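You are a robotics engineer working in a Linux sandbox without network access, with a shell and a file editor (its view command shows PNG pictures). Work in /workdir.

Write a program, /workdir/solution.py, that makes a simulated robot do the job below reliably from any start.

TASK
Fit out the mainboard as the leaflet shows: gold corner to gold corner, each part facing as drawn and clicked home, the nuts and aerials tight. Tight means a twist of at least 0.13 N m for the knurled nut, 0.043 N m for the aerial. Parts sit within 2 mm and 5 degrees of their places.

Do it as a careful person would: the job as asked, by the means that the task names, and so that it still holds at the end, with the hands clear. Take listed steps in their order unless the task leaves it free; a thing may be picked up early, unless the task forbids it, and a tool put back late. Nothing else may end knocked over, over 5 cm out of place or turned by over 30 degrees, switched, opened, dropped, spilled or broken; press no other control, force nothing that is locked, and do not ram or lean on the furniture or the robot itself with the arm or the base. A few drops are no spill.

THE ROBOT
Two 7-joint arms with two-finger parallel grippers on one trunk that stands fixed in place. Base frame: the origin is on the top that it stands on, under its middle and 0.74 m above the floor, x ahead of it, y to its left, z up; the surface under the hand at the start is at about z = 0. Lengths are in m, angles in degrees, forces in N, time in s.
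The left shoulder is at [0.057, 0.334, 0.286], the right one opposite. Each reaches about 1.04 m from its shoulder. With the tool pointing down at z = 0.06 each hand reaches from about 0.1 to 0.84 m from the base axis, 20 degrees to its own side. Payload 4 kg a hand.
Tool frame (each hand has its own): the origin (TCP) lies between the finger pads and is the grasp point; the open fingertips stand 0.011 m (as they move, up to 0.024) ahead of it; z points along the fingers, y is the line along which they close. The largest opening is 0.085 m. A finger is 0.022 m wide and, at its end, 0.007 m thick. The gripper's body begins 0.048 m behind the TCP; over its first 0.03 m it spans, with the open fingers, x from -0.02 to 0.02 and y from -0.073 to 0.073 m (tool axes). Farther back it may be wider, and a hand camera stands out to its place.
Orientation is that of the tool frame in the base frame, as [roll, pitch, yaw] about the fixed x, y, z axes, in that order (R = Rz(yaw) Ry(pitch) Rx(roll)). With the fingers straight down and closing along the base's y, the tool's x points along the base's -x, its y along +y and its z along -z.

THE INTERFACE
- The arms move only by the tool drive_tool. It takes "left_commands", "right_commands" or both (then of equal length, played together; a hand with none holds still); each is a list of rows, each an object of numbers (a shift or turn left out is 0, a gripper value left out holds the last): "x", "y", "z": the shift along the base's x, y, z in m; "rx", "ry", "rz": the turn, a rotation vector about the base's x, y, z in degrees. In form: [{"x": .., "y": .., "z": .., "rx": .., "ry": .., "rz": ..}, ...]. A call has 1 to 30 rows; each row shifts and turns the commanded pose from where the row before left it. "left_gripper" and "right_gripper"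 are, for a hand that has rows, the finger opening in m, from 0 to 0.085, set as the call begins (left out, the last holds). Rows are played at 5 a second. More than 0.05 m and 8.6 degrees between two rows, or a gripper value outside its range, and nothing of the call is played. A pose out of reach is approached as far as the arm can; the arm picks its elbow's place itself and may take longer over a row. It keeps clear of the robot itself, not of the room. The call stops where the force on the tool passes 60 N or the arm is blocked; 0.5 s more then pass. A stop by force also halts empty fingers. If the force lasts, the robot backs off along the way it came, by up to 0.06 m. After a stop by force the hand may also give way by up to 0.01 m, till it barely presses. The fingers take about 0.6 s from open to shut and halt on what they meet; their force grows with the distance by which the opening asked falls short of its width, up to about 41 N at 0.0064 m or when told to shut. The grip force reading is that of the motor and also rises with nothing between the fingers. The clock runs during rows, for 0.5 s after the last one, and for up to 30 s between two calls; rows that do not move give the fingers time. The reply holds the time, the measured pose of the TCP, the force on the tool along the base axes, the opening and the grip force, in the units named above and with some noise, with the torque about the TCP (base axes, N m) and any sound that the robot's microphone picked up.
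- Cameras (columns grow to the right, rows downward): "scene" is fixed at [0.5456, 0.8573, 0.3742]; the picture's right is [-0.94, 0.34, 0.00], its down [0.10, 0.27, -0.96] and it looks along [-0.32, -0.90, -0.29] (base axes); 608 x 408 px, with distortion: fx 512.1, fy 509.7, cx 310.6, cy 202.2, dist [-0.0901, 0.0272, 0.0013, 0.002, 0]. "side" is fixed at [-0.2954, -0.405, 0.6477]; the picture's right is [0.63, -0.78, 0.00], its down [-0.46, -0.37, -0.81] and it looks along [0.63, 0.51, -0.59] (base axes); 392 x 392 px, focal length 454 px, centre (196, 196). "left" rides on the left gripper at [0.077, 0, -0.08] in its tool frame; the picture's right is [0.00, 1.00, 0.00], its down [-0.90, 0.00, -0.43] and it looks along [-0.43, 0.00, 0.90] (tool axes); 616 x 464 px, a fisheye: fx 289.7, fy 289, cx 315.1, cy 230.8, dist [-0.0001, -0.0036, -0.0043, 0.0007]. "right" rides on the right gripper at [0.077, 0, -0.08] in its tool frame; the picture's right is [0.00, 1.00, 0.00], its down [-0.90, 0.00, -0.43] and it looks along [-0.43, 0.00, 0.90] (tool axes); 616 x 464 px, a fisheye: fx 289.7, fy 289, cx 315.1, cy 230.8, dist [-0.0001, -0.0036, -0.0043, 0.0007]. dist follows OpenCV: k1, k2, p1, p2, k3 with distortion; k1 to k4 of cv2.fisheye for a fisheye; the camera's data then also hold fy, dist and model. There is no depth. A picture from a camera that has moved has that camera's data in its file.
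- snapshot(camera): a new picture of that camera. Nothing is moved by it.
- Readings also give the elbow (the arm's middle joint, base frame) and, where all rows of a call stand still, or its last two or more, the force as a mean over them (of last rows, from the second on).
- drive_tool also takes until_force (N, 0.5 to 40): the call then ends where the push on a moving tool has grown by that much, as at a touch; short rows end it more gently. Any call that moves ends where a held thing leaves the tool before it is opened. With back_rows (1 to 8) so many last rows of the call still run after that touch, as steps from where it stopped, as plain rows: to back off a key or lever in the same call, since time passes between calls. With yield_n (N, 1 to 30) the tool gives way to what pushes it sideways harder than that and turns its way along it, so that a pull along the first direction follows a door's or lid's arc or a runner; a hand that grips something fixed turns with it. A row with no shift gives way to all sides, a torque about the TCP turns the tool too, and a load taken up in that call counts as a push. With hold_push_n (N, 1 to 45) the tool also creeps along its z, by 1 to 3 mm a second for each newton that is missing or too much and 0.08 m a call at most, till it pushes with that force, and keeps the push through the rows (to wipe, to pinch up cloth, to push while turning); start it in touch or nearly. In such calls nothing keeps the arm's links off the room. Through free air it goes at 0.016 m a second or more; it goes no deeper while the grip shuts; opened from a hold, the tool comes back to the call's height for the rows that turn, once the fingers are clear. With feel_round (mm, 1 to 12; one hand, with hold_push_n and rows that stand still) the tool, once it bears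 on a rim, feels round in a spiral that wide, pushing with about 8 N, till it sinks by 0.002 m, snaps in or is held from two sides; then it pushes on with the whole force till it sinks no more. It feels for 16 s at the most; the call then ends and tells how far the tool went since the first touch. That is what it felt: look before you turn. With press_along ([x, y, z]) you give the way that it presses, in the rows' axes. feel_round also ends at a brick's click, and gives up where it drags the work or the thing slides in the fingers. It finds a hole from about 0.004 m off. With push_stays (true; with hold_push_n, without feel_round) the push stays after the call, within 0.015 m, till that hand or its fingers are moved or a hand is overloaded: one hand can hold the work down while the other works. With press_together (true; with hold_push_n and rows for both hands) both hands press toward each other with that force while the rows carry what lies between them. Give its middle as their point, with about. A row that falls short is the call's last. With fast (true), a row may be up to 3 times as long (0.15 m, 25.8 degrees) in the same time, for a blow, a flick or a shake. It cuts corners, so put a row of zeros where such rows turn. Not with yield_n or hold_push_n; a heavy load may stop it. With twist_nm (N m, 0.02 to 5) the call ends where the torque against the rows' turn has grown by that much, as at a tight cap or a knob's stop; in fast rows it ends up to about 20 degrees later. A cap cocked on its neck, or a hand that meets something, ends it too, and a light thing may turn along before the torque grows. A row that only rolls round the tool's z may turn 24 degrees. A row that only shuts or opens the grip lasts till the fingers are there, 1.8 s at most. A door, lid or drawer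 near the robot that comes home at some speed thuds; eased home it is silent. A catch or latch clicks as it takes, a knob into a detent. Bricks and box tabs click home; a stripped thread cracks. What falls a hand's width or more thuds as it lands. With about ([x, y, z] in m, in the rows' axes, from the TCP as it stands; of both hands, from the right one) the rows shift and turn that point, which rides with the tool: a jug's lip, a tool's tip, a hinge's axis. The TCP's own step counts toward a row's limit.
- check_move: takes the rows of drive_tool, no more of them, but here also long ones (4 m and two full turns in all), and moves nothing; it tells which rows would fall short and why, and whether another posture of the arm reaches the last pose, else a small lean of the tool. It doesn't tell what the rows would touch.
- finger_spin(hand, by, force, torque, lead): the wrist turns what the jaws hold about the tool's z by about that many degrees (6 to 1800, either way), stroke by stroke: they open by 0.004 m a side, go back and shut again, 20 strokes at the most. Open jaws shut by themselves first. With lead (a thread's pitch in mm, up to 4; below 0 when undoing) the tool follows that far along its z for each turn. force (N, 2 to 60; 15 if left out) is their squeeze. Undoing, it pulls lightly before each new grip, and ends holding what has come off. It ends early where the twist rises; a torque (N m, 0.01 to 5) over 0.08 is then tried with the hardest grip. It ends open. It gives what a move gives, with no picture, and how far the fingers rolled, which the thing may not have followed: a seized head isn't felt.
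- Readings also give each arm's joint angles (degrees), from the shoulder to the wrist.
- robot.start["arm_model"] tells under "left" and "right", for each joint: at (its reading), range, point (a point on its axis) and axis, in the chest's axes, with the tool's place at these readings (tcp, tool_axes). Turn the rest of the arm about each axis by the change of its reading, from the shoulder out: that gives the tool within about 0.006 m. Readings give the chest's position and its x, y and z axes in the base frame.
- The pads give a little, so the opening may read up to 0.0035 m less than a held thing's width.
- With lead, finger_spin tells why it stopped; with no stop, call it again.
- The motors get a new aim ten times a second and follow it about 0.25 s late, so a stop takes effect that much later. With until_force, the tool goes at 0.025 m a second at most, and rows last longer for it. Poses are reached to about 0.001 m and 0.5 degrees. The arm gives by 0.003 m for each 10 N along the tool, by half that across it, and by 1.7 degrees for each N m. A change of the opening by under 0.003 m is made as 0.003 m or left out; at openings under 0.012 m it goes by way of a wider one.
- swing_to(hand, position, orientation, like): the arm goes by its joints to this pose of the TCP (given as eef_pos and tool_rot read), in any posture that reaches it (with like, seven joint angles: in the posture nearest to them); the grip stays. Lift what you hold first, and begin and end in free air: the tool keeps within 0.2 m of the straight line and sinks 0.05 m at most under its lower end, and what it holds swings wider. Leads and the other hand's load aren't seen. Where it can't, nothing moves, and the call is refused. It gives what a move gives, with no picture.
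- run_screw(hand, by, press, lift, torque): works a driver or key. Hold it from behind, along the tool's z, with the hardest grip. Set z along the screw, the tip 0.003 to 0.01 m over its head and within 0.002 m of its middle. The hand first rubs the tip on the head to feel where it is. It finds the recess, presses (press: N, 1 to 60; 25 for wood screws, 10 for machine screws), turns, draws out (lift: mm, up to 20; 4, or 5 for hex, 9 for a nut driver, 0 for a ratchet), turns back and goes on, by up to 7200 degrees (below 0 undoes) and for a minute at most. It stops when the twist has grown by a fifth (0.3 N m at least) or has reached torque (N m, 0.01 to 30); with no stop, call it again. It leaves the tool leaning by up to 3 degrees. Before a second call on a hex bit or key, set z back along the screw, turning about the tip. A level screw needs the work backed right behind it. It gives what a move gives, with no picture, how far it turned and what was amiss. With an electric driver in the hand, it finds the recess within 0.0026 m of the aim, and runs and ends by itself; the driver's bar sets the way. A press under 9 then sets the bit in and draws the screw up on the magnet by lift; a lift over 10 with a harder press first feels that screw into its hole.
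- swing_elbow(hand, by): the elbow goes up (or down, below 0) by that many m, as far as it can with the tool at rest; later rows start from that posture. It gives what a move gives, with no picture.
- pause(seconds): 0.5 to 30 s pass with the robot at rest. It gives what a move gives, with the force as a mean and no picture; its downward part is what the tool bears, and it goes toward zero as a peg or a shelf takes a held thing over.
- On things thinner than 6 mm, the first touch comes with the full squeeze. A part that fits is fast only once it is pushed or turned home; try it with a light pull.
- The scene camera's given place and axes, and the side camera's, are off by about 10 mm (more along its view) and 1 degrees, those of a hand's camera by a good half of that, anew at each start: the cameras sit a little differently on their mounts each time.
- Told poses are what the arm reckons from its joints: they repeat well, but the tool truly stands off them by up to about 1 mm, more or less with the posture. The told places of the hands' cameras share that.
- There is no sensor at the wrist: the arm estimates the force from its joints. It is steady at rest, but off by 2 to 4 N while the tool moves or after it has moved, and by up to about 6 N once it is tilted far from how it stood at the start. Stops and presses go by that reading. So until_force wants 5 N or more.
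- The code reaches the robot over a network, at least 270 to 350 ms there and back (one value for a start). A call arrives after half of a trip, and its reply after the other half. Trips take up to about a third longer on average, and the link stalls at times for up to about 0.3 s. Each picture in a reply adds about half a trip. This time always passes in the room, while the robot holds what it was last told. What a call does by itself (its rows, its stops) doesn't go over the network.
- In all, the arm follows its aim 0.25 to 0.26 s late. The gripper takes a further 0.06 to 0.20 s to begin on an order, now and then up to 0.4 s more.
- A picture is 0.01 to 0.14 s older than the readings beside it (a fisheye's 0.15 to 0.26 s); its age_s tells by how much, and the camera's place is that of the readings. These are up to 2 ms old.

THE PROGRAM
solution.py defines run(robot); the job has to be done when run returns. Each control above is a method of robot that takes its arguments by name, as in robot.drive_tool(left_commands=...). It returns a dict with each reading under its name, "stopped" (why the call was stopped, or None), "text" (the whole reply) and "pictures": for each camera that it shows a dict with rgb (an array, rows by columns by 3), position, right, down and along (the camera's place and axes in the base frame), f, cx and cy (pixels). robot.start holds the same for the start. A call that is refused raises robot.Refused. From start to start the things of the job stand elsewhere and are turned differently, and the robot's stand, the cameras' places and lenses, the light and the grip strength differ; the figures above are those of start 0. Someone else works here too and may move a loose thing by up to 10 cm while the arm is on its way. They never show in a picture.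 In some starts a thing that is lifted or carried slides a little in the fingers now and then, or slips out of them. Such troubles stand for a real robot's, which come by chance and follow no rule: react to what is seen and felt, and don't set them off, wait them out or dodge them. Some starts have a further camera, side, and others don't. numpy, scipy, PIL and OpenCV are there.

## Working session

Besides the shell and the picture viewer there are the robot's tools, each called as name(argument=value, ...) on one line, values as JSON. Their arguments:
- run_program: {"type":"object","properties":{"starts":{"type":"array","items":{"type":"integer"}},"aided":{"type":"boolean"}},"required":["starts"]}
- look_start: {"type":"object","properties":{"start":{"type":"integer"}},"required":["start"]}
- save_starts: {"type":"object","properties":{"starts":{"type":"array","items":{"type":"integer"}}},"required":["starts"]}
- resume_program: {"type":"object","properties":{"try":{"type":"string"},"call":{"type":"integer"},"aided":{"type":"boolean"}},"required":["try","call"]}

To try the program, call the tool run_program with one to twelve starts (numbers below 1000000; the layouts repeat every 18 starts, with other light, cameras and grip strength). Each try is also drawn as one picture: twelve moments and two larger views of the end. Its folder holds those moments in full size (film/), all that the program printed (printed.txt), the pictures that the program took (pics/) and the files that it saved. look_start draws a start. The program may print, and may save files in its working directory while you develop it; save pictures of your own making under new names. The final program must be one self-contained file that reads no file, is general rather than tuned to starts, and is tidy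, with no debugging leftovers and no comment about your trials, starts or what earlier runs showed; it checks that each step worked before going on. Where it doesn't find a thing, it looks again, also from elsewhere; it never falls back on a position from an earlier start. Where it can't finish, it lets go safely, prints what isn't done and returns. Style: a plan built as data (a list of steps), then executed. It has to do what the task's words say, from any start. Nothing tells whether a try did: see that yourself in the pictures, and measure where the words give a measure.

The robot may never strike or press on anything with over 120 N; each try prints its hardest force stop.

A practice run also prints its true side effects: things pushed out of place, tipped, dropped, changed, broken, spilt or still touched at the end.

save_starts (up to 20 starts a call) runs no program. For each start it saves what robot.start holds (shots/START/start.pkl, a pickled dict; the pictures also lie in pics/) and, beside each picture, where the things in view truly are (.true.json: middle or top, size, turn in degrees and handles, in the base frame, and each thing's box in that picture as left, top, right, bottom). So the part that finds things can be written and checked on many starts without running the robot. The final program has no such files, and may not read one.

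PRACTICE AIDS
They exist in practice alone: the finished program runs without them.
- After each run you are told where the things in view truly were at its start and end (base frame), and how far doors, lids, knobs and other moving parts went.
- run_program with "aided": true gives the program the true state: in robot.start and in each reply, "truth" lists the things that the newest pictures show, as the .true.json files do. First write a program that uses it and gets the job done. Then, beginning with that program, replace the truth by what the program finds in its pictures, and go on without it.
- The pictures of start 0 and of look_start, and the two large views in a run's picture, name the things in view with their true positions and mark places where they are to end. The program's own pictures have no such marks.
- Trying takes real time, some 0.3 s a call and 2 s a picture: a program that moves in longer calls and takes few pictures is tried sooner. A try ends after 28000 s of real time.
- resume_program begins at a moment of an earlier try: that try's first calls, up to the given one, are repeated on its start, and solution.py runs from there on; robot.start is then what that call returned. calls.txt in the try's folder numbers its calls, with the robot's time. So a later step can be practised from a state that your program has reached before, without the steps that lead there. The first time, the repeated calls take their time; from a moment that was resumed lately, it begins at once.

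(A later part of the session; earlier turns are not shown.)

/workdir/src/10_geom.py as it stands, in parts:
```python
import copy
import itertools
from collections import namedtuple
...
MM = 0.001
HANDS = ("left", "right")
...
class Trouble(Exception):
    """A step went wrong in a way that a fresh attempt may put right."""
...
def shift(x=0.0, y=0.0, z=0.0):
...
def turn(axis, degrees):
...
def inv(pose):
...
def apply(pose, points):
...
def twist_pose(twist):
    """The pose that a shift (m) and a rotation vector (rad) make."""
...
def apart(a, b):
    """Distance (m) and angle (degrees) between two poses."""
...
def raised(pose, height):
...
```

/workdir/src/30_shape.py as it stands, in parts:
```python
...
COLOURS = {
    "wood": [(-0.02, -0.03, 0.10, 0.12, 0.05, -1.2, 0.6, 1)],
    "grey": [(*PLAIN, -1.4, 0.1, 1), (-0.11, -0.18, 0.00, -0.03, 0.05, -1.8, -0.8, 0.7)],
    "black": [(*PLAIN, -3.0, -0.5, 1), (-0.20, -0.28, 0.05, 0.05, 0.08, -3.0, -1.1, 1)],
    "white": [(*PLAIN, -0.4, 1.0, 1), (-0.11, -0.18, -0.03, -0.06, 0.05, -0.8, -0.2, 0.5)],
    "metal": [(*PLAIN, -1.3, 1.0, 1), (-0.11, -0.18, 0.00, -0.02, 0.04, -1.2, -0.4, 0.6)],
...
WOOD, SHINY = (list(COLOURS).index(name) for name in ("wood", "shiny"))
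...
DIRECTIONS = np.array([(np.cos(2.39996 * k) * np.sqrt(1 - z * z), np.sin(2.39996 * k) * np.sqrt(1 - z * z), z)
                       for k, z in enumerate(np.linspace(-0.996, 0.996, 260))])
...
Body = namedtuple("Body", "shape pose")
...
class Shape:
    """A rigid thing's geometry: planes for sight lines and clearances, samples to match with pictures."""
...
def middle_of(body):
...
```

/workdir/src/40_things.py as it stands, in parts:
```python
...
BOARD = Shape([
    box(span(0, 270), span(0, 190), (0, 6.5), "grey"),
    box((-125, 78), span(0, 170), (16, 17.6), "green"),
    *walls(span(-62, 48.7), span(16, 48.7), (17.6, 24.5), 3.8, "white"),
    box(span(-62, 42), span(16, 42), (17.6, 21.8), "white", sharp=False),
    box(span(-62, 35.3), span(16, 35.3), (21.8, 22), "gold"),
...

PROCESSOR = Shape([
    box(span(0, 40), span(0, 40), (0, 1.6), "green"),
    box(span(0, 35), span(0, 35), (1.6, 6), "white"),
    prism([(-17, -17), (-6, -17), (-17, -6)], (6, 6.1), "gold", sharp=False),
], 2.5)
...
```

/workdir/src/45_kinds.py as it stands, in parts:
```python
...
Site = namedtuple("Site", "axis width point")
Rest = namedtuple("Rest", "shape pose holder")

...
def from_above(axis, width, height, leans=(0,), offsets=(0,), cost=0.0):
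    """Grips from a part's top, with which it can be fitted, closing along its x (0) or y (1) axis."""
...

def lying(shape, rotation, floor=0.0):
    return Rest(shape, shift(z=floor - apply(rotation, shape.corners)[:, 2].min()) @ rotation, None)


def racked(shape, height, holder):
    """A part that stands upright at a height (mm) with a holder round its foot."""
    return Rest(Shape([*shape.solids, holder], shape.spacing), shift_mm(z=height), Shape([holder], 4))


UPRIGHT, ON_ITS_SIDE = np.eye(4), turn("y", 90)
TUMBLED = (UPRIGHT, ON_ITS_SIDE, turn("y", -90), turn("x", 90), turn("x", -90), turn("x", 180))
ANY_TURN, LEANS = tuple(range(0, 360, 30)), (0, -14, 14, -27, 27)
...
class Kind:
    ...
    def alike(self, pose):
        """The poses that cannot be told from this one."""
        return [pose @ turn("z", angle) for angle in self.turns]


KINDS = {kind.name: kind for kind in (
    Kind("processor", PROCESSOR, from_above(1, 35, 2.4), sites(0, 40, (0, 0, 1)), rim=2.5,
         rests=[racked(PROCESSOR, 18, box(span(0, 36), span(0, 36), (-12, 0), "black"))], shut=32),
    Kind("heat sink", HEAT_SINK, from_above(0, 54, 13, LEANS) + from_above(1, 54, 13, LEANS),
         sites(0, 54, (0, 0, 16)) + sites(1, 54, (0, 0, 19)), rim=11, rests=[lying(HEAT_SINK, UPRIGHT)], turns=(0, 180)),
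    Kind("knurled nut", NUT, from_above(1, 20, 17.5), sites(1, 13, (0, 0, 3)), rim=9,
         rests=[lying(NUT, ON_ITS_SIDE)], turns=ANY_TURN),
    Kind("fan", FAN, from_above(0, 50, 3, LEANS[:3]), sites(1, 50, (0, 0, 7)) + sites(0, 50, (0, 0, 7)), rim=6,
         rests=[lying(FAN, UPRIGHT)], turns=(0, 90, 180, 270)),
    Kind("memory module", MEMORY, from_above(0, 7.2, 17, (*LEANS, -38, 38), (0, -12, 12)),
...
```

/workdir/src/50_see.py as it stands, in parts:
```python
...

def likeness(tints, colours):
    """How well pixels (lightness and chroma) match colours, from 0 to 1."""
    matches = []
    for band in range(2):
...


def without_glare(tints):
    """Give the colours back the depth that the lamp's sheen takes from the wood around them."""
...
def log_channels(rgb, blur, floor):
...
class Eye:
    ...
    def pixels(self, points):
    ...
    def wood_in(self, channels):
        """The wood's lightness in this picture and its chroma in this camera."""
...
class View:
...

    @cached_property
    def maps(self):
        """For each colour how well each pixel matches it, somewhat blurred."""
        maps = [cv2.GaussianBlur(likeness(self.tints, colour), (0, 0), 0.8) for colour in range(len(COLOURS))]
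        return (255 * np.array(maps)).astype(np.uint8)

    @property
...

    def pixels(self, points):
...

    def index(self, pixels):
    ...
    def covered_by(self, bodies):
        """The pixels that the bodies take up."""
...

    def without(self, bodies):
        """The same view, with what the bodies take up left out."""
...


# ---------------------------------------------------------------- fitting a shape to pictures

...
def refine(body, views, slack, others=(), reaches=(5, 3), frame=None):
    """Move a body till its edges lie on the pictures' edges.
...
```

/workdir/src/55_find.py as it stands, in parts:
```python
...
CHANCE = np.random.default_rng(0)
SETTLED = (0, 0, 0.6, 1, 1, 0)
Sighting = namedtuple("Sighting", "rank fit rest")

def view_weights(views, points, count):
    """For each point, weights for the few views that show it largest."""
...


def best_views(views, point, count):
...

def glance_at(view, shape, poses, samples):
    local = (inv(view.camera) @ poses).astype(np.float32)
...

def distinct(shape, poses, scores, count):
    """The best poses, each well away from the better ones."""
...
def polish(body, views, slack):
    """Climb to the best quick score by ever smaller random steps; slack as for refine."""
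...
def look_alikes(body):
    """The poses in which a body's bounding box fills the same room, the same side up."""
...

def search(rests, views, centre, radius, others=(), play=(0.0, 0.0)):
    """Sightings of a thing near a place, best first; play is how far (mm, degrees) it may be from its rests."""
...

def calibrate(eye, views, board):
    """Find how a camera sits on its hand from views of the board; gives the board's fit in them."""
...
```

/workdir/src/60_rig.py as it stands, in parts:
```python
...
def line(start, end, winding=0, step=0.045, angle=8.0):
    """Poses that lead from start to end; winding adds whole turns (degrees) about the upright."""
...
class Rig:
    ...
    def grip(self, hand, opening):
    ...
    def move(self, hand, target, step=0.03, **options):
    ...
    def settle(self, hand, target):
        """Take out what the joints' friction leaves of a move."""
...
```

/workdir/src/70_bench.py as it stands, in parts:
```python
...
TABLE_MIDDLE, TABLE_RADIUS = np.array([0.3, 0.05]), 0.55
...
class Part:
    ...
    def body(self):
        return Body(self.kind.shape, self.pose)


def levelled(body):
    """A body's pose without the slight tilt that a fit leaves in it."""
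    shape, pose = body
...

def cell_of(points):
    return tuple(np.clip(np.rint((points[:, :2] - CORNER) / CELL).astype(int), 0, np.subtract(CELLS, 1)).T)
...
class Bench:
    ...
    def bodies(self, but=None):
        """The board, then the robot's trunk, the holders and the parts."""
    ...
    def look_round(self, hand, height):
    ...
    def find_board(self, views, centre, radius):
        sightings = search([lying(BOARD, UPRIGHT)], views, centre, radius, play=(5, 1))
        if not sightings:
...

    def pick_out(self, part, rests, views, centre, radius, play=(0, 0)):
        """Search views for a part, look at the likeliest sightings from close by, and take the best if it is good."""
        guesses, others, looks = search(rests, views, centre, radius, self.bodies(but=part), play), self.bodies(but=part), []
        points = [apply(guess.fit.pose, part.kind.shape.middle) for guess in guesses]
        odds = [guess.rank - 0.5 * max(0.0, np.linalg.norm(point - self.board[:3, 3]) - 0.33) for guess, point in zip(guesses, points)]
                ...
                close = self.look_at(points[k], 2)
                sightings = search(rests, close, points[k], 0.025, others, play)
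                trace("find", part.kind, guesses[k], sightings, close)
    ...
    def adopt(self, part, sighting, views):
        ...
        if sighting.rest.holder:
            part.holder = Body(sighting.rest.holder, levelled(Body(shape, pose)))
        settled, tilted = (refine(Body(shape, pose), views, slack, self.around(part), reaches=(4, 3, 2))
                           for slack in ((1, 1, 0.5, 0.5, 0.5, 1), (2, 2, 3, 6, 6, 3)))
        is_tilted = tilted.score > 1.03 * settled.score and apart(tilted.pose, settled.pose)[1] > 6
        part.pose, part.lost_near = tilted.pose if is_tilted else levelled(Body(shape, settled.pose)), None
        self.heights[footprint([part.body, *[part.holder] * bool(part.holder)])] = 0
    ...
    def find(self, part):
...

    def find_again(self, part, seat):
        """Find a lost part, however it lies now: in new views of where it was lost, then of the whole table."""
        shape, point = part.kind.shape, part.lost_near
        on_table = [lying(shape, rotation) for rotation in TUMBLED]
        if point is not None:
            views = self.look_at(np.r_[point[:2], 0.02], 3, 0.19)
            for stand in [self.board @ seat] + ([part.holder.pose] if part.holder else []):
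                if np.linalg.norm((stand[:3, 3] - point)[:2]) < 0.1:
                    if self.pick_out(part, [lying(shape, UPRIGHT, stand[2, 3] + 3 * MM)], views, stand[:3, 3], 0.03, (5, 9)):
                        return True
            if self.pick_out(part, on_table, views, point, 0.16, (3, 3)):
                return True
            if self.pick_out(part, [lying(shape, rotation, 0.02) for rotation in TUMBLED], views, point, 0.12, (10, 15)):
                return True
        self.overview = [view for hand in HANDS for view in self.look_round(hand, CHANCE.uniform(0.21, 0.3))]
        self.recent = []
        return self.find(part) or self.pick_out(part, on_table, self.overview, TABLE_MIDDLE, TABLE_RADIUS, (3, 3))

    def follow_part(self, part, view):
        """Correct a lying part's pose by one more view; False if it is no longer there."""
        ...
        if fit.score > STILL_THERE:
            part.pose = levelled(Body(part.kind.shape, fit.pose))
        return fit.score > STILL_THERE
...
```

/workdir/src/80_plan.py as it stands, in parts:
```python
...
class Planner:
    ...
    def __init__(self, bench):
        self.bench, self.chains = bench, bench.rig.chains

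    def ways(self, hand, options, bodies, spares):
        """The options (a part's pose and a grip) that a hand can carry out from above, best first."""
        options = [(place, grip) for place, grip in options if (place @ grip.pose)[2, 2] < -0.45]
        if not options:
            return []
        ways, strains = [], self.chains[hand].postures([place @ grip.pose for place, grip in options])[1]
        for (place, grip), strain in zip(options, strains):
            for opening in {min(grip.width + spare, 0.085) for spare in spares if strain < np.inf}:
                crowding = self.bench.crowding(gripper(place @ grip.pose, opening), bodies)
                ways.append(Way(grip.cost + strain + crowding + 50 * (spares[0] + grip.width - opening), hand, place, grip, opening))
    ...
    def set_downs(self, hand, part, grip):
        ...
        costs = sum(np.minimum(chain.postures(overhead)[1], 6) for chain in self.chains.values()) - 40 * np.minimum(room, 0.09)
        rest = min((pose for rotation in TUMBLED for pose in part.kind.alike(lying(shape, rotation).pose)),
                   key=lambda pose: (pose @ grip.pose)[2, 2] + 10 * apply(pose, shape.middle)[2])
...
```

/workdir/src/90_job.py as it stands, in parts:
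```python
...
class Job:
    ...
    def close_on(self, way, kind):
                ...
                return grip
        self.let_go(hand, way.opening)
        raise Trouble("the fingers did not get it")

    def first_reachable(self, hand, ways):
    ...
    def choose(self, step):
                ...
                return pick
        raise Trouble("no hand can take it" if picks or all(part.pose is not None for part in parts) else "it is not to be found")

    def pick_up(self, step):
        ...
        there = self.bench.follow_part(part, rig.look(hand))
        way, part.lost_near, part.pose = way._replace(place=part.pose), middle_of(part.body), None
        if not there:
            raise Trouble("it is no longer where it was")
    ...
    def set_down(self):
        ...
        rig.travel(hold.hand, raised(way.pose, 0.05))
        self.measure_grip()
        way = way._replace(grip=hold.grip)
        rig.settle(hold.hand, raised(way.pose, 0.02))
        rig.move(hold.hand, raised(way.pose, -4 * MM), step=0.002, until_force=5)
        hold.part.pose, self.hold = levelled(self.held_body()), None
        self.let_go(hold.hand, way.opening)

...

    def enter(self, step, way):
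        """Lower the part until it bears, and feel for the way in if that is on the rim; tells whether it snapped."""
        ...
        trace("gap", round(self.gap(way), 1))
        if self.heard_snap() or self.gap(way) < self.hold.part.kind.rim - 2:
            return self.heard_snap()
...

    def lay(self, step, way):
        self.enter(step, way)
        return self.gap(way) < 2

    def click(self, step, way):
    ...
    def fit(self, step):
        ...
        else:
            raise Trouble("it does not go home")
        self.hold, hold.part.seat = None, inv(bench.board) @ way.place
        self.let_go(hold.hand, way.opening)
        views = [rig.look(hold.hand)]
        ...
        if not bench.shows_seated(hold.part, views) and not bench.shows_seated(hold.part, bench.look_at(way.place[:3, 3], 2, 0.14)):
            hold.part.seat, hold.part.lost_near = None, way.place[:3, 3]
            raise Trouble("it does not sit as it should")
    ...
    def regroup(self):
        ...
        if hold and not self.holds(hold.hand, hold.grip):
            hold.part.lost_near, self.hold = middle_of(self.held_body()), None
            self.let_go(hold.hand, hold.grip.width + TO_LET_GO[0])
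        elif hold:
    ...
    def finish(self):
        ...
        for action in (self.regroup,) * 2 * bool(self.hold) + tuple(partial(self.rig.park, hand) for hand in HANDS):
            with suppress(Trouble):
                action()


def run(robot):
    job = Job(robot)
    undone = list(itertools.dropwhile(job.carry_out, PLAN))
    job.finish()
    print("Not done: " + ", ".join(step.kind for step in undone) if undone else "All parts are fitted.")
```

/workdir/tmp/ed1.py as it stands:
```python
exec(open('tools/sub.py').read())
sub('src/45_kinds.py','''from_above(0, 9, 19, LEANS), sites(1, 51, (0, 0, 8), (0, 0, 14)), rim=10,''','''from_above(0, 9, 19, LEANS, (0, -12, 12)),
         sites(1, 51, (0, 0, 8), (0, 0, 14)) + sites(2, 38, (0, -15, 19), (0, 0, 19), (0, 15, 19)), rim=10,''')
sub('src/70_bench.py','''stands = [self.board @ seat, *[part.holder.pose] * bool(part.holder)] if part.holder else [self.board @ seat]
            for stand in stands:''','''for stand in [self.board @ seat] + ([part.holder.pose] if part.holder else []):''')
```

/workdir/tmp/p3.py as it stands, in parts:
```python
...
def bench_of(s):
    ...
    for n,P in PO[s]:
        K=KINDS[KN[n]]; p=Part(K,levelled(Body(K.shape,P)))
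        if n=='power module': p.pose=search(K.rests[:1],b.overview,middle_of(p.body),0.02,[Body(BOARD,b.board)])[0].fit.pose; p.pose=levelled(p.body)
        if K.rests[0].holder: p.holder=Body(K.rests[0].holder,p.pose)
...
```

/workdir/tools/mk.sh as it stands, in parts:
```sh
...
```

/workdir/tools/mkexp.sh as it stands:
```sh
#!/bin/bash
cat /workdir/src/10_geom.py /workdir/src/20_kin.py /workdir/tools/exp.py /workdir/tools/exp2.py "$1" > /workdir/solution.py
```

```bash
cd /workdir && cat > tmp/e1.py <<'EOF'
exec(open('/workdir/tools/sub.py').read())
sub('45_kinds.py','from_above(1, 35, 2.4)','from_above(1, 35, 3.1)')
sub('45_kinds.py','''        return [pose @ turn("z", angle) for angle in self.turns]
''','''        return [pose @ turn("z", angle) for angle in self.turns]

    def levelled(self, pose):
        """A pose without the slight tilt that a fit leaves in it; a round part that lies gets its y axis level."""
        if self.turns == ANY_TURN and abs(pose[2, 2]) < 0.9:
            pose = pose @ turn("z", np.degrees(np.arctan2(pose[2, 1], pose[2, 0])))
        axis, middle = pose[:3, np.abs(pose[2, :3]).argmax()], apply(pose, self.shape.middle)
        tilt = np.cross(axis * np.sign(axis[2]), [0, 0, 1])
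        if np.linalg.norm(tilt) > np.radians(4.5):
            return pose
        return shift(*middle) @ twist_pose(np.r_[0, 0, 0, tilt]) @ shift(*-middle) @ pose
''')
s=open('/workdir/src/70_bench.py').read()
a=s.index('def levelled(body):'); b=s.index('def cell_of(')
open('/workdir/src/70_bench.py','w').write(s[:a]+s[b:])
sub('70_bench.py','Body(sighting.rest.holder, levelled(Body(shape, pose)))','Body(sighting.rest.holder, part.kind.levelled(pose))')
sub('70_bench.py','tilted.pose if is_tilted else levelled(Body(shape, settled.pose)), None','part.kind.levelled((tilted if is_tilted else settled).pose), None')
sub('70_bench.py','levelled(Body(part.kind.shape, fit.pose))','part.kind.levelled(fit.pose)')
sub('70_bench.py','''        is_tilted = tilted.score > 1.03 * settled.score and apart(tilted.pose, settled.pose)[1] > 6
''','''        is_tilted = tilted.score > 1.03 * settled.score and apart(tilted.pose, settled.pose)[1] > 6
''')
sub('90_job.py','''        self.measure_grip()
        way = way._replace(grip=hold.grip)
        rig.settle(hold.hand, raised(way.pose, 0.02))
        rig.move(hold.hand, raised(way.pose, -4 * MM), step=0.002, until_force=5)
        hold.part.pose, self.hold = levelled(self.held_body()), None
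''','''        with suppress(Trouble):
            self.measure_grip()
        self.check_hold()
        way = way._replace(grip=hold.grip)
        rig.settle(hold.hand, raised(way.pose, 0.03))
        rig.move(hold.hand, raised(way.pose, -4 * MM), step=0.002, until_force=5)
        hold.part.pose, self.hold = hold.part.kind.levelled(self.held_body().pose), None
''')
s=open('/workdir/src/90_job.py').read()
a=s.index('    def enter(self'); b=s.index('    def lay(self')
s=s[:a]+'''    def lower(self, way):
        """Lower the part until it bears; again if that is on the rim and the tool has strayed from its line."""
        rig, rim = self.rig, self.hold.part.kind.rim
        for attempt in range(4):
            if attempt:
                rig.move(way.hand, raised(way.pose, (rim + 3) * MM), step=0.004)
            rig.move(way.hand, raised(way.pose, -3 * MM), step=0.002, until_force=6)
            stray = np.linalg.norm((rig.pose(way.hand) - way.pose)[:2, 3])
            trace("gap", round(self.gap(way), 1), f"({stray * 1000:.1f})")
            if self.heard_snap() or self.gap(way) < rim - 3.3 or stray < 0.6 * MM:
                break

    def enter(self, step, way):
        """Lower the part, and feel for the way in if it bears on a high rim; tells whether it snapped."""
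        self.lower(way)
        if self.heard_snap() or self.gap(way) < max(2, self.hold.part.kind.rim - 2):
            return self.heard_snap()
        return self.press(way, step.amount if step.action == "click" else 10, feel_round=4)

'''+s[b:]
open('/workdir/src/90_job.py','w').write(s)
sub('90_job.py','''        self.enter(step, way)
        return self.gap(way) < 2
''','''        if self.hold.part.kind.rim < 4:
            self.lower(way)
            return self.gap(way) < 1
        self.enter(step, way)
        return self.gap(way) < 2.5
''')
sub('90_job.py','self.gap(way) < max(2, self.hold.part.kind.rim - 2)','self.gap(way) < self.hold.part.kind.rim - 2')
sub('90_job.py','if it bears on a high rim','if it bears on the rim')
sub('90_job.py','''        self.let_go(hand, way.opening)
        raise Trouble("the fingers did not get it")
''','''        self.planner.shun(way)
        self.let_go(hand, way.opening)
        raise Trouble("the fingers did not get it")
''')
sub('90_job.py','''        else:
            raise Trouble("it does not go home")
''','''        else:
            self.planner.shun(way)
            raise Trouble("it does not go home")
''')
sub('90_job.py','''        raise Trouble("no hand can take it" if picks or all(part.pose is not None for part in parts) else "it is not to be found")
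''','''        found = [part for part in parts if part.pose is not None]
        for part in found:
            part.lose(middle_of(part.body))
        raise Trouble("no hand can take it" if found else "it is not to be found")
''')
sub('70_bench.py','''        return Body(self.kind.shape, self.pose)
''','''        return Body(self.kind.shape, self.pose)

    def lose(self, point):
        self.pose, self.seat, self.lost_near = None, None, point
''')
sub('90_job.py','''        way, part.lost_near, part.pose = way._replace(place=part.pose), middle_of(part.body), None
''','''        way = way._replace(place=part.pose)
        part.lose(middle_of(part.body))
''')
sub('90_job.py','hold.part.seat, hold.part.lost_near = None, way.place[:3, 3]','hold.part.lose(way.place[:3, 3])')
sub('90_job.py','''            hold.part.lost_near, self.hold = middle_of(self.held_body()), None
''','''            hold.part.lose(middle_of(self.held_body()))
            self.hold = None
''')
sub('80_plan.py','''        self.bench, self.chains = bench, bench.rig.chains
''','''        self.bench, self.chains = bench, bench.rig.chains
        self.failed = []

    def shun(self, way):
        """Make a way that has failed less welcome from now on."""
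        self.failed.append(way.pose)

    def failures_at(self, pose):
        return sum(distance < 6 * MM and angle < 10 for distance, angle in (apart(pose, other) for other in self.failed))
''')
sub('80_plan.py','''        for (place, grip), strain in zip(options, strains):
''','''        for (place, grip), strain in zip(options, strains):
            strain += self.failures_at(place @ grip.pose)
''')
EOF
python3 tmp/e1.py && sed -i 's/levelled(Body(K.shape,P))/K.levelled(P)/; s/p.pose=levelled(p.body)/p.pose=K.levelled(p.pose)/' tmp/p3.py && bash tools/mk.sh && python3 tmp/p3.py 19 30 2>&1 | cut -c1-260 | tail
```

```text
1849 solution.py
1 pr r0.6+1.8 he l2.8+0.9 kn R0.5+1.1 kn R0.5+0.3 fa r0.2+0.7 me l0.5+0.8 me l4.3+5.1/27 po L0.8+0.2/15w51 gr r1.0+0.9/14 dr l1.5+0.0 bo l0.1+0.7 ae l0.0+1.2 ae l0.0+0.7 22s
12 pr r0.7+0.9 he r1.1+0.7/14 kn L2.9+-0.2 kn L3.1+-0.0 fa l2.0+1.4/14 me r1.0+0.4 me r4.9+4.1/27 po R2.4+4.0w38 gr r0.0+0.2 dr r1.4+0.7 bo l0.4+2.2 ae l0.0+0.0 ae l0.0+0.0 22s
```

run_program(starts=[19,23,24,25,27,28,29,30,31,32,33,35], aided=true)

```text
start 19: the simulator could not run this start; take another

start 23: the simulator could not run this start; take another

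start 24: the simulator could not run this start; take another

start 25: the simulator could not run this start; take another

start 27: the simulator could not run this start; take another

start 28: the simulator could not run this start; take another

start 29: the simulator could not run this start; take another

start 30: the simulator could not run this start; take another

start 31: the simulator could not run this start; take another

start 32: the simulator could not run this start; take another

start 33: the simulator could not run this start; take another

start 35: the simulator could not run this start; take another
```

```bash
cd /workdir; ls runs | tail -15; df -h /workdir /tmp | cat; du -sh runs; free -m; ps aux --sort=-%cpu | head -5 | cut -c1-150
```

```text
025_start8
026_start8
027_start8
028_start19
028_start23
028_start24
028_start25
028_start27
028_start28
028_start29
028_start30
028_start31
028_start32
028_start33
028_start35
Filesystem      Size  Used Avail Use% Mounted on
/dev/vda        252G  5.2G   77G   7% /
/dev/vda        252G  5.2G   77G   7% /
3.6G	runs
               total        used        free      shared  buff/cache   available
Mem:            3984         354        3492          13         364        3630
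Swap:              0           0           0
USER       PID %CPU %MEM    VSZ   RSS TTY      STAT START   TIME COMMAND
root        51  3.2  0.0      0     0 ?        S    06:03   9:50 [kswapd0]
root         1  0.6  0.3  65696 13928 ?        S<Ll 06:03   2:01 /process_api --firecracker-init --addr 0.0.0.0:2024 --max-ws-buffer-size 32768 --bloc
root        26  0.3  0.0      0     0 ?        I<   06:03   0:55 [kworker/1:0H-kblockd]
```

```bash
cd /workdir && for d in runs/028_*; do echo "$d $(ls $d | wc -l) $(ls -l --time-style=+%T $d/log.txt | awk '{print $6}') $(grep -v '^  look' $d/log.txt | tail -1 | cut -c1-100)"; done; ls runs/028_start19 | grep -v pkl; dmesg 2>/dev/null | tail -5; ls -l --time-style=+%T runs/028_start19/*.pkl | awk '{print $6}' | tr '\n' ' '
```

```text
runs/028_start19 23 10:12:11     242 swing r n0  p[ 438.1 -182.3  329.8] q[  37   14   21   87   -5   80 -136] Fz-1.2 w85.2 
runs/028_start23 22 10:10:52 FIND graphics card v[16, 17] guess 0.55 close 0.55 o0.51 c0.86 at [413.  24.  40.] err [ 1.2  0.8 -0
runs/028_start24 21 10:10:58 FIND graphics card v[15, 16] guess 0.58 close 0.59 o0.51 c0.85 at [462. 173.  40.] err [ 0.2  0.2 -0
runs/028_start25 22 10:11:02 FIND graphics card v[16, 17] guess 0.56 close 0.62 o0.50 c0.86 at [463.  73.  39.] err [ 0.6  0.2 -0
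runs/028_start27 20 10:10:49     176 drive r n3  p[271.2   6.9 202.6] q[ 27  24 -42 104  19  59  64] Fz1.4 w85.2 
runs/028_start28 22 10:11:03 FIND graphics card v[16, 17] guess 0.53 close 0.54 o0.44 c0.86 at [463. -27.  39.] err [ 1.3 -0.  -0
runs/028_start29 20 10:11:02     184 drive r n5  p[244.9  67.9 193. ] q[ 48  26 -25  97  12  59  71] Fz1.3 w85.2 
runs/028_start30 22 10:11:02 FIND graphics card v[16, 17] guess 0.50 close 0.55 o0.41 c0.86 at [412. -76.  40.] err [-0.1  0.5 -0
runs/028_start31 20 10:10:53     174 drive r n3  p[336.9  41.7 200.4] q[ 27  33 -41  91  23  65  61] Fz1.6 w85.1 
runs/028_start32 20 10:10:54     174 drive r n3  p[330.7 -64.4 207.8] q[ 54  16  12 108  -4  57  87] Fz1.3 w85.1 
runs/028_start33 20 10:11:01     178 drive r n5  p[261.4  42.  200.3] q[ 46  24 -22  99  10  59  72] Fz1.3 w85.3 
runs/028_start35 20 10:10:56     186 drive r n5  p[271.   85.8 200.2] q[ 48  29 -22  91  12  62  72] Fz1.0 w85.2 
log.txt
pics
printed.txt
solution.py
10:08:09 10:08:12 10:08:16 10:08:19 10:09:03 10:09:06 10:09:10 10:09:14 10:09:25 10:09:29 10:09:34 10:09:37 10:09:49 10:09:55 10:09:59 10:10:05 10:10:39 10:10:45 10:11:03 
```

```bash
cd /workdir && grep -n "maps\|\.tones\|\.tints\|glance(\|polish(" src/*.py | cut -c1-190
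```

```text
src/50_see.py:84:        self.tones = log_channels(picture["rgb"], 0.7, 22)
src/50_see.py:86:        self.tints = without_glare(channels - eye.wood_in(channels).astype(np.float32))
src/50_see.py:87:        rows, columns = self.tints.shape[:2]
src/50_see.py:97:    def maps(self):
src/50_see.py:99:        maps = [cv2.GaussianBlur(likeness(self.tints, colour), (0, 0), 0.8) for colour in range(len(COLOURS))]
src/50_see.py:100:        return (255 * np.array(maps)).astype(np.uint8)
src/50_see.py:139:        view.maps, view.clear = self.maps, self.clear & ~self.covered_by(bodies)
src/50_see.py:170:    profiles = [cv2.remap(view.tones, line + np.float32(k * along[:, None]), None, cv2.INTER_LINEAR) for k in (-1.5, 0, 1.5)]
src/50_see.py:175:    match = likeness(view.tints[view.index(line)], edges.colours[rows][:, None])
src/50_see.py:196:        match = likeness(view.tints[view.index(view.pixels(points[rows]))], skin.colours[rows])
src/55_find.py:27:    seen, matches = view.clear[rows, columns], view.maps[colours, rows, columns] / np.float32(255)
src/55_find.py:28:    matches[:, 1] = (1 - matches[:, 1]) * (0.3 + view.maps[WOOD, rows[:, 1], columns[:, 1]] * np.float32(0.7 / 255))
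src/55_find.py:32:def glance(shape, poses, views, count=4, samples=64):
src/55_find.py:50:    matches = [view.maps[colours].max(0)[view.index(view.pixels(spots))] for view in views]
src/55_find.py:58:        found.append(poses[np.argsort(-glance(shape, poses, views, 2, 16))[:60]])
src/55_find.py:71:def polish(body, views, slack):
src/55_find.py:80:        pose = poses[glance(shape, poses, views).argmax()]
src/55_find.py:100:        for pose in distinct(shape, poses, glance(shape, poses, open_views), 8) if len(poses) else ():
src/55_find.py:102:            starts = [polish(Body(shape, alike), open_views, slack) for alike in look_alikes(Body(shape, pose))]
src/55_find.py:105:            sightings.append(Sighting(np.sqrt(fit.score * glance(shape, fit.pose[None], open_views)[0]), fit, rest))
src/55_find.py:117:                start = polish(Body(BOARD, board), [view], (8, 8, 5, 0, 0, 2)) if slack[0] > 5 else board
src/70_bench.py:81:            bare = cv2.erode((view.clear & (view.maps[WOOD] > 90)).astype(np.uint8), np.ones((3, 3), np.uint8)) > 0
```

```bash
cd /workdir && cat > tmp/e1.py <<'EOF'
exec(open('/workdir/tools/sub.py').read())
sub('10_geom.py','import copy\n','')
sub('50_see.py','''        self.tones = log_channels(picture["rgb"], 0.7, 22)
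        channels = log_channels(picture["rgb"], 0.8, 5)
        self.tints = without_glare(channels - eye.wood_in(channels).astype(np.float32))
''','''        self.tones = np.int16(TONE_SCALE * log_channels(picture["rgb"], 0.7, 22))
        channels = log_channels(picture["rgb"], 0.8, 5)
        self.tints = np.float16(without_glare(channels - eye.wood_in(channels).astype(np.float32)))
''')
sub('50_see.py','''    @cached_property
    def maps(self):
        """For each colour how well each pixel matches it, somewhat blurred."""
        maps = [cv2.GaussianBlur(likeness(self.tints, colour), (0, 0), 0.8) for colour in range(len(COLOURS))]
        return (255 * np.array(maps)).astype(np.uint8)
''','''    def maps(self, colours):
        """For each of the colours how well each pixel matches it (up to 255), somewhat blurred."""
        tints = np.moveaxis(np.moveaxis(self.tints, 2, 0).astype(np.float32, "C"), 0, 2)
        return np.uint8([255 * cv2.GaussianBlur(likeness(tints, colour), (0, 0), 0.8) for colour in colours])
''')
s=open('/workdir/src/50_see.py').read()
a=s.index('    def without(self, bodies):'); b=s.index('# ---------------------------------------------------------------- fitting')
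s=s[:a-1]+'\n\n'+s[b:]
open('/workdir/src/50_see.py','w').write(s)
sub('50_see.py','''    profiles = [cv2.remap(view.tones, line + np.float32(k * along[:, None]), None, cv2.INTER_LINEAR) for k in (-1.5, 0, 1.5)]
''','''    profiles = [cv2.remap(view.tones, line + np.float32(k * along[:, None]), None, cv2.INTER_LINEAR) / TONE_SCALE
                for k in (-1.5, 0, 1.5)]
''')
sub('50_see.py','''

def likeness(''','''TONE_SCALE = np.float32(4096)


def likeness(''')
sub('70_bench.py','view.maps[WOOD] > 90','view.maps([WOOD])[0] > 90')
sub('55_find.py','''def view_weights(views, points, count):''','''class Scan:
    """A view made ready for a search: known bodies are left out, and the floors count as bare table."""

    def __init__(self, view, shapes, known=(), floors=()):
        self.eye, self.camera, self.pixels, self.index = view.eye, view.camera, view.pixels, view.index
        self.clear = view.clear & ~view.covered_by(known)
        colours = sorted({WOOD, *(solid.colour for shape in shapes for solid in shape.solids)})
        self.maps, self.layer = view.maps(colours), np.searchsorted(colours, range(len(COLOURS)))
        self.maps[self.layer[WOOD], view.covered_by(floors)] = 255

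    def match(self, colours, rows, columns):
        return self.maps[self.layer[colours], rows, columns] / np.float32(255)


def view_weights(views, points, count):''')
s=open('/workdir/src/55_find.py').read()
a=s.index('def glance_at('); b=s.index('def distinct(')
s=s[:a]+'''def glance_at(scan, shape, poses, samples):
    local = (inv(scan.camera) @ poses).astype(np.float32)
    rotations, offsets = local[:, None, :3, :3], local[:, None, None, :3, 3]
    nearest = (np.float32(-(offsets @ rotations)[:, 0, 0] - shape.middle) @ np.float32(DIRECTIONS.T)).argmax(1)
    points, colours = (table[nearest, :, :samples] for table in shape.sketches)
    rows, columns = scan.index(scan.eye.pixels(points @ rotations.transpose(0, 1, 3, 2) + offsets))
    seen, matches = scan.clear[rows, columns], scan.match(colours, rows, columns)
    matches[:, 1] = (1 - matches[:, 1]) * (0.3 + 0.7 * scan.match(WOOD, rows[:, 1], columns[:, 1]))
    return ((seen * matches).sum(2) / (0.85 * seen.sum(2) + 0.15 * samples)).prod(1)


def glance(shape, poses, scans, count=4, samples=64):
    """A quick score for many poses at once: the skin shows its colours, and at the outline the wood begins."""
    weights = view_weights(scans, poses[:, :3, :3] @ shape.middle + poses[:, :3, 3], count)
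    scores = np.zeros(len(poses))
    for scan, weight in zip(scans, weights):
        if weight.any():
            scores[weight > 0] += weight[weight > 0] * glance_at(scan, shape, poses[weight > 0], samples)
    return scores / (weights.sum(0) + 1)


def proposals(shape, rest, scans, centre, radius):
    """Likely poses for a shape that stands in a rest within a radius of a place."""
    step, middle = 1.3 * shape.halo, apply(rest, shape.middle)
    lever = np.linalg.norm(apply(rest, shape.corners)[:, :2] - middle[:2], axis=1).max()
    spots = np.mgrid[-radius:radius:step, -radius:radius:step].reshape(2, -1).T
    spots = spots[np.linalg.norm(spots, axis=1) < radius] + centre[:2]
    spots = np.c_[spots, np.full(len(spots), middle[2])]
    weights, colours = view_weights(scans, spots, 4), np.setdiff1d(shape.skin.colours, SHINY)[:, None]
    matches = (weight * scan.match(colours, *scan.index(scan.pixels(spots))).max(0) for scan, weight in zip(scans, weights))
    spots = spots[sum(matches) > 0.35 * (weights.sum(0) + 1)]
    found = [np.zeros((0, 4, 4))]
    for yaw in np.linspace(0, 360, int(4.5 * lever / step), endpoint=False) if len(spots) else ():
        poses = np.tile(turn("z", yaw) @ shift(*-middle) @ rest, (len(spots), 1, 1))
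        poses[:, :3, 3] += spots
        found.append(poses[np.argsort(-glance(shape, poses, scans, 2, 16))[:60]])
    return np.concatenate(found)


'''+s[b:]
a=s.index('def distinct('); b=s.index('def polish(')
s=s[:a]+'''def distinct(shape, poses, scans, count):
    """The best poses with their quick scores, each well away from the better ones."""
    middles, scores, chosen = poses[:, :3, :3] @ shape.middle + poses[:, :3, 3], glance(shape, poses, scans), []
    while len(chosen) < count and scores.max(initial=0) > 0:
        best = scores.argmax()
        chosen.append((scores[best], poses[best]))
        scores[np.linalg.norm(middles - middles[best], axis=1) < min(0.025, shape.radius)] = 0
    return chosen


'''+s[b:]
s=s.replace('def polish(body, views, slack):','def polish(body, scans, slack):').replace('pose = poses[glance(shape, poses, views).argmax()]','pose = poses[glance(shape, poses, scans).argmax()]')
a=s.index('def search('); b=s.index('def calibrate(')
s=s[:a]+'''def search(rests, views, centre, radius, others=(), floors=()):
    """Sightings of a thing near a place, best first; it may lie on the floors, and the others may hide it."""
    scans, sightings = [Scan(view, [rest.shape for rest in rests], others, floors) for view in views], []
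    guesses = [(score, pose, rest) for rest in rests
               for score, pose in distinct(rest.shape, proposals(rest.shape, rest.pose, scans, centre, radius), scans, 8)]
    for _, pose, rest in sorted(guesses, key=lambda guess: -guess[0])[:16]:
        shape, (rise, tilt) = rest.shape, rest.play
        slack = np.array([shape.halo / MM, shape.halo / MM, rise, tilt, tilt, np.degrees(shape.halo / shape.radius)])
        chosen = best_views(views, apply(pose, shape.middle), 4)
        starts = [polish(Body(shape, alike), scans, slack) for alike in look_alikes(Body(shape, pose))]
        fit = max((refine(Body(shape, start), chosen, slack + SETTLED, [*others, *floors]) for start in starts),
                  key=lambda fit: fit.score)
        sightings.append(Sighting(np.sqrt(fit.score * glance(shape, fit.pose[None], scans)[0]), fit, rest))
    return sorted(sightings, key=lambda sighting: -sighting.rank)


'''+s[b:]
s=s.replace('polish(Body(BOARD, board), [view], (8','polish(Body(BOARD, board), [Scan(view, [BOARD])], (8')
open('/workdir/src/55_find.py','w').write(s)
sub('45_kinds.py','Rest = namedtuple("Rest", "shape pose holder")','Rest = namedtuple("Rest", "shape pose holder play")')
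sub('45_kinds.py','''def lying(shape, rotation, floor=0.0):
    return Rest(shape, shift(z=floor - apply(rotation, shape.corners)[:, 2].min()) @ rotation, None)
''','''def lying(shape, rotation, floor=0.0, play=(0, 0)):
    """A thing that lies on a floor; play is how far (mm, degrees) it may be off that height and tilted."""
    return Rest(shape, shift(z=floor - apply(rotation, shape.corners)[:, 2].min()) @ rotation, None, play)
''')
sub('45_kinds.py','Shape([holder], 4))','Shape([holder], 4), (0, 0))')
sub('45_kinds.py','''    def levelled(self, pose):''','''    def tumbled(self, floor, play):
        """All the ways in which the part may have come to lie on a floor."""
        rotations = TUMBLED[:3] if self.turns == ANY_TURN else TUMBLED
        return [lying(self.shape, rotation, floor, play) for rotation in rotations]

    def levelled(self, pose):''')
sub('45_kinds.py','TUMBLED = (UPRIGHT, ON_ITS_SIDE, turn("y", -90), turn("x", 90), turn("x", -90), turn("x", 180))','TUMBLED = (UPRIGHT, ON_ITS_SIDE, turn("x", 180), turn("y", -90), turn("x", 90), turn("x", -90))')
sub('40_things.py','''], 5)

PROCESSOR''','''], 5)
FITTINGS = Shape(BOARD.solids[2:], 20)

PROCESSOR''')
sub('70_bench.py','search([lying(BOARD, UPRIGHT)], views, centre, radius, play=(5, 1))','search([lying(BOARD, UPRIGHT, play=(5, 1))], views, centre, radius)')
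sub('70_bench.py','''    def pick_out(self, part, rests, views, centre, radius, play=(0, 0)):
        """Search views for a part, look at the likeliest sightings from close by, and take the best if it is good."""
        guesses, others, looks = search(rests, views, centre, radius, self.bodies(but=part), play), self.bodies(but=part), []
''','''    def pick_out(self, part, rests, views, centre, radius, on_board=False):
        """Search views for a part, look at the likeliest sightings from close by, and take the best if it is good."""
        board, *others = self.bodies(but=part)
        scene = ([Body(FITTINGS, self.board), *others], [board]) if on_board else ([board, *others], [])
        guesses, looks = search(rests, views, centre, radius, *scene), []
''')
sub('70_bench.py','search(rests, close, points[k], 0.025, others, play)','search(rests, close, points[k], 0.025, *scene)')
s=open('/workdir/src/70_bench.py').read()
a=s.index('    def find_again('); b=s.index('    def follow_part(')
s=s[:a]+'''    def find_again(self, part, seat):
        """Find a lost part, however it lies now: in new views of where it was lost, then of the whole table."""
        kind, point = part.kind, part.lost_near
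        anyhow = kind.tumbled(0, (2, 3)) + [rest for floor in (0.008, 0.019, 0.032) for rest in kind.tumbled(floor, (6, 14))]
        if point is not None:
            views = self.look_at(np.r_[point[:2], 0.02], 3, 0.19)
            for stand in [self.board @ seat] + ([part.holder.pose] if part.holder else []):
                upright = lying(kind.shape, UPRIGHT, stand[2, 3] + 3 * MM, (5, 9))
                if np.linalg.norm((stand[:3, 3] - point)[:2]) < 0.1 and self.pick_out(part, [upright], views, stand[:3, 3], 0.03, True):
                    return True
            if self.pick_out(part, anyhow, views, point, 0.2, True):
                return True
        self.overview = self.recent = []
        self.overview = [view for hand in HANDS for view in self.look_round(hand, CHANCE.uniform(0.21, 0.3))]
        return self.find(part) or self.pick_out(part, kind.tumbled(0, (2, 3)), self.overview, TABLE_MIDDLE, TABLE_RADIUS)

'''+s[b:]
s=s.replace("        self.overview = self.recent = []\n        self.overview = [view for hand in HANDS for view in self.look_round(hand, CHANCE.uniform(0.21, 0.3))]\n","        self.overview = [view for hand in HANDS for view in self.look_round(hand, CHANCE.uniform(0.21, 0.3))]\n        self.recent = []\n")
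open('/workdir/src/70_bench.py','w').write(s)
sub('80_plan.py','for rotation in TUMBLED for pose in part.kind.alike(lying(shape, rotation).pose)),','for rest in part.kind.tumbled(0, (0, 0)) for pose in part.kind.alike(rest.pose)),')
EOF
python3 tmp/e1.py && bash tools/mk.sh && python3 tmp/m1.py
```

```text
1863 solution.py
bare anon 3 file 7 peak 10 0s
loaded anon 50 file 49 peak 125 1s
views anon 179 file 53 peak 233 2s
graphics card 0.484 0.330 anon 177 file 55 peak 264 7s
processor 0.414 0.271 anon 171 file 55 peak 264 13s
heat sink 0.602 0.583 anon 183 file 55 peak 264 17s
fan 0.405 0.380 anon 183 file 55 peak 264 20s
power module 0.444 0.278 anon 165 file 55 peak 264 31s
aerial 0.369 0.336 anon 171 file 55 peak 264 34s
memory module 0.419 0.417 anon 176 file 55 peak 264 46s
boot stick 0.252 0.228 anon 190 file 55 peak 303 64s
drive 0.419 0.404 anon 177 file 55 peak 303 66s
knurled nut 0.436 0.432 anon 176 file 55 peak 303 72s
```

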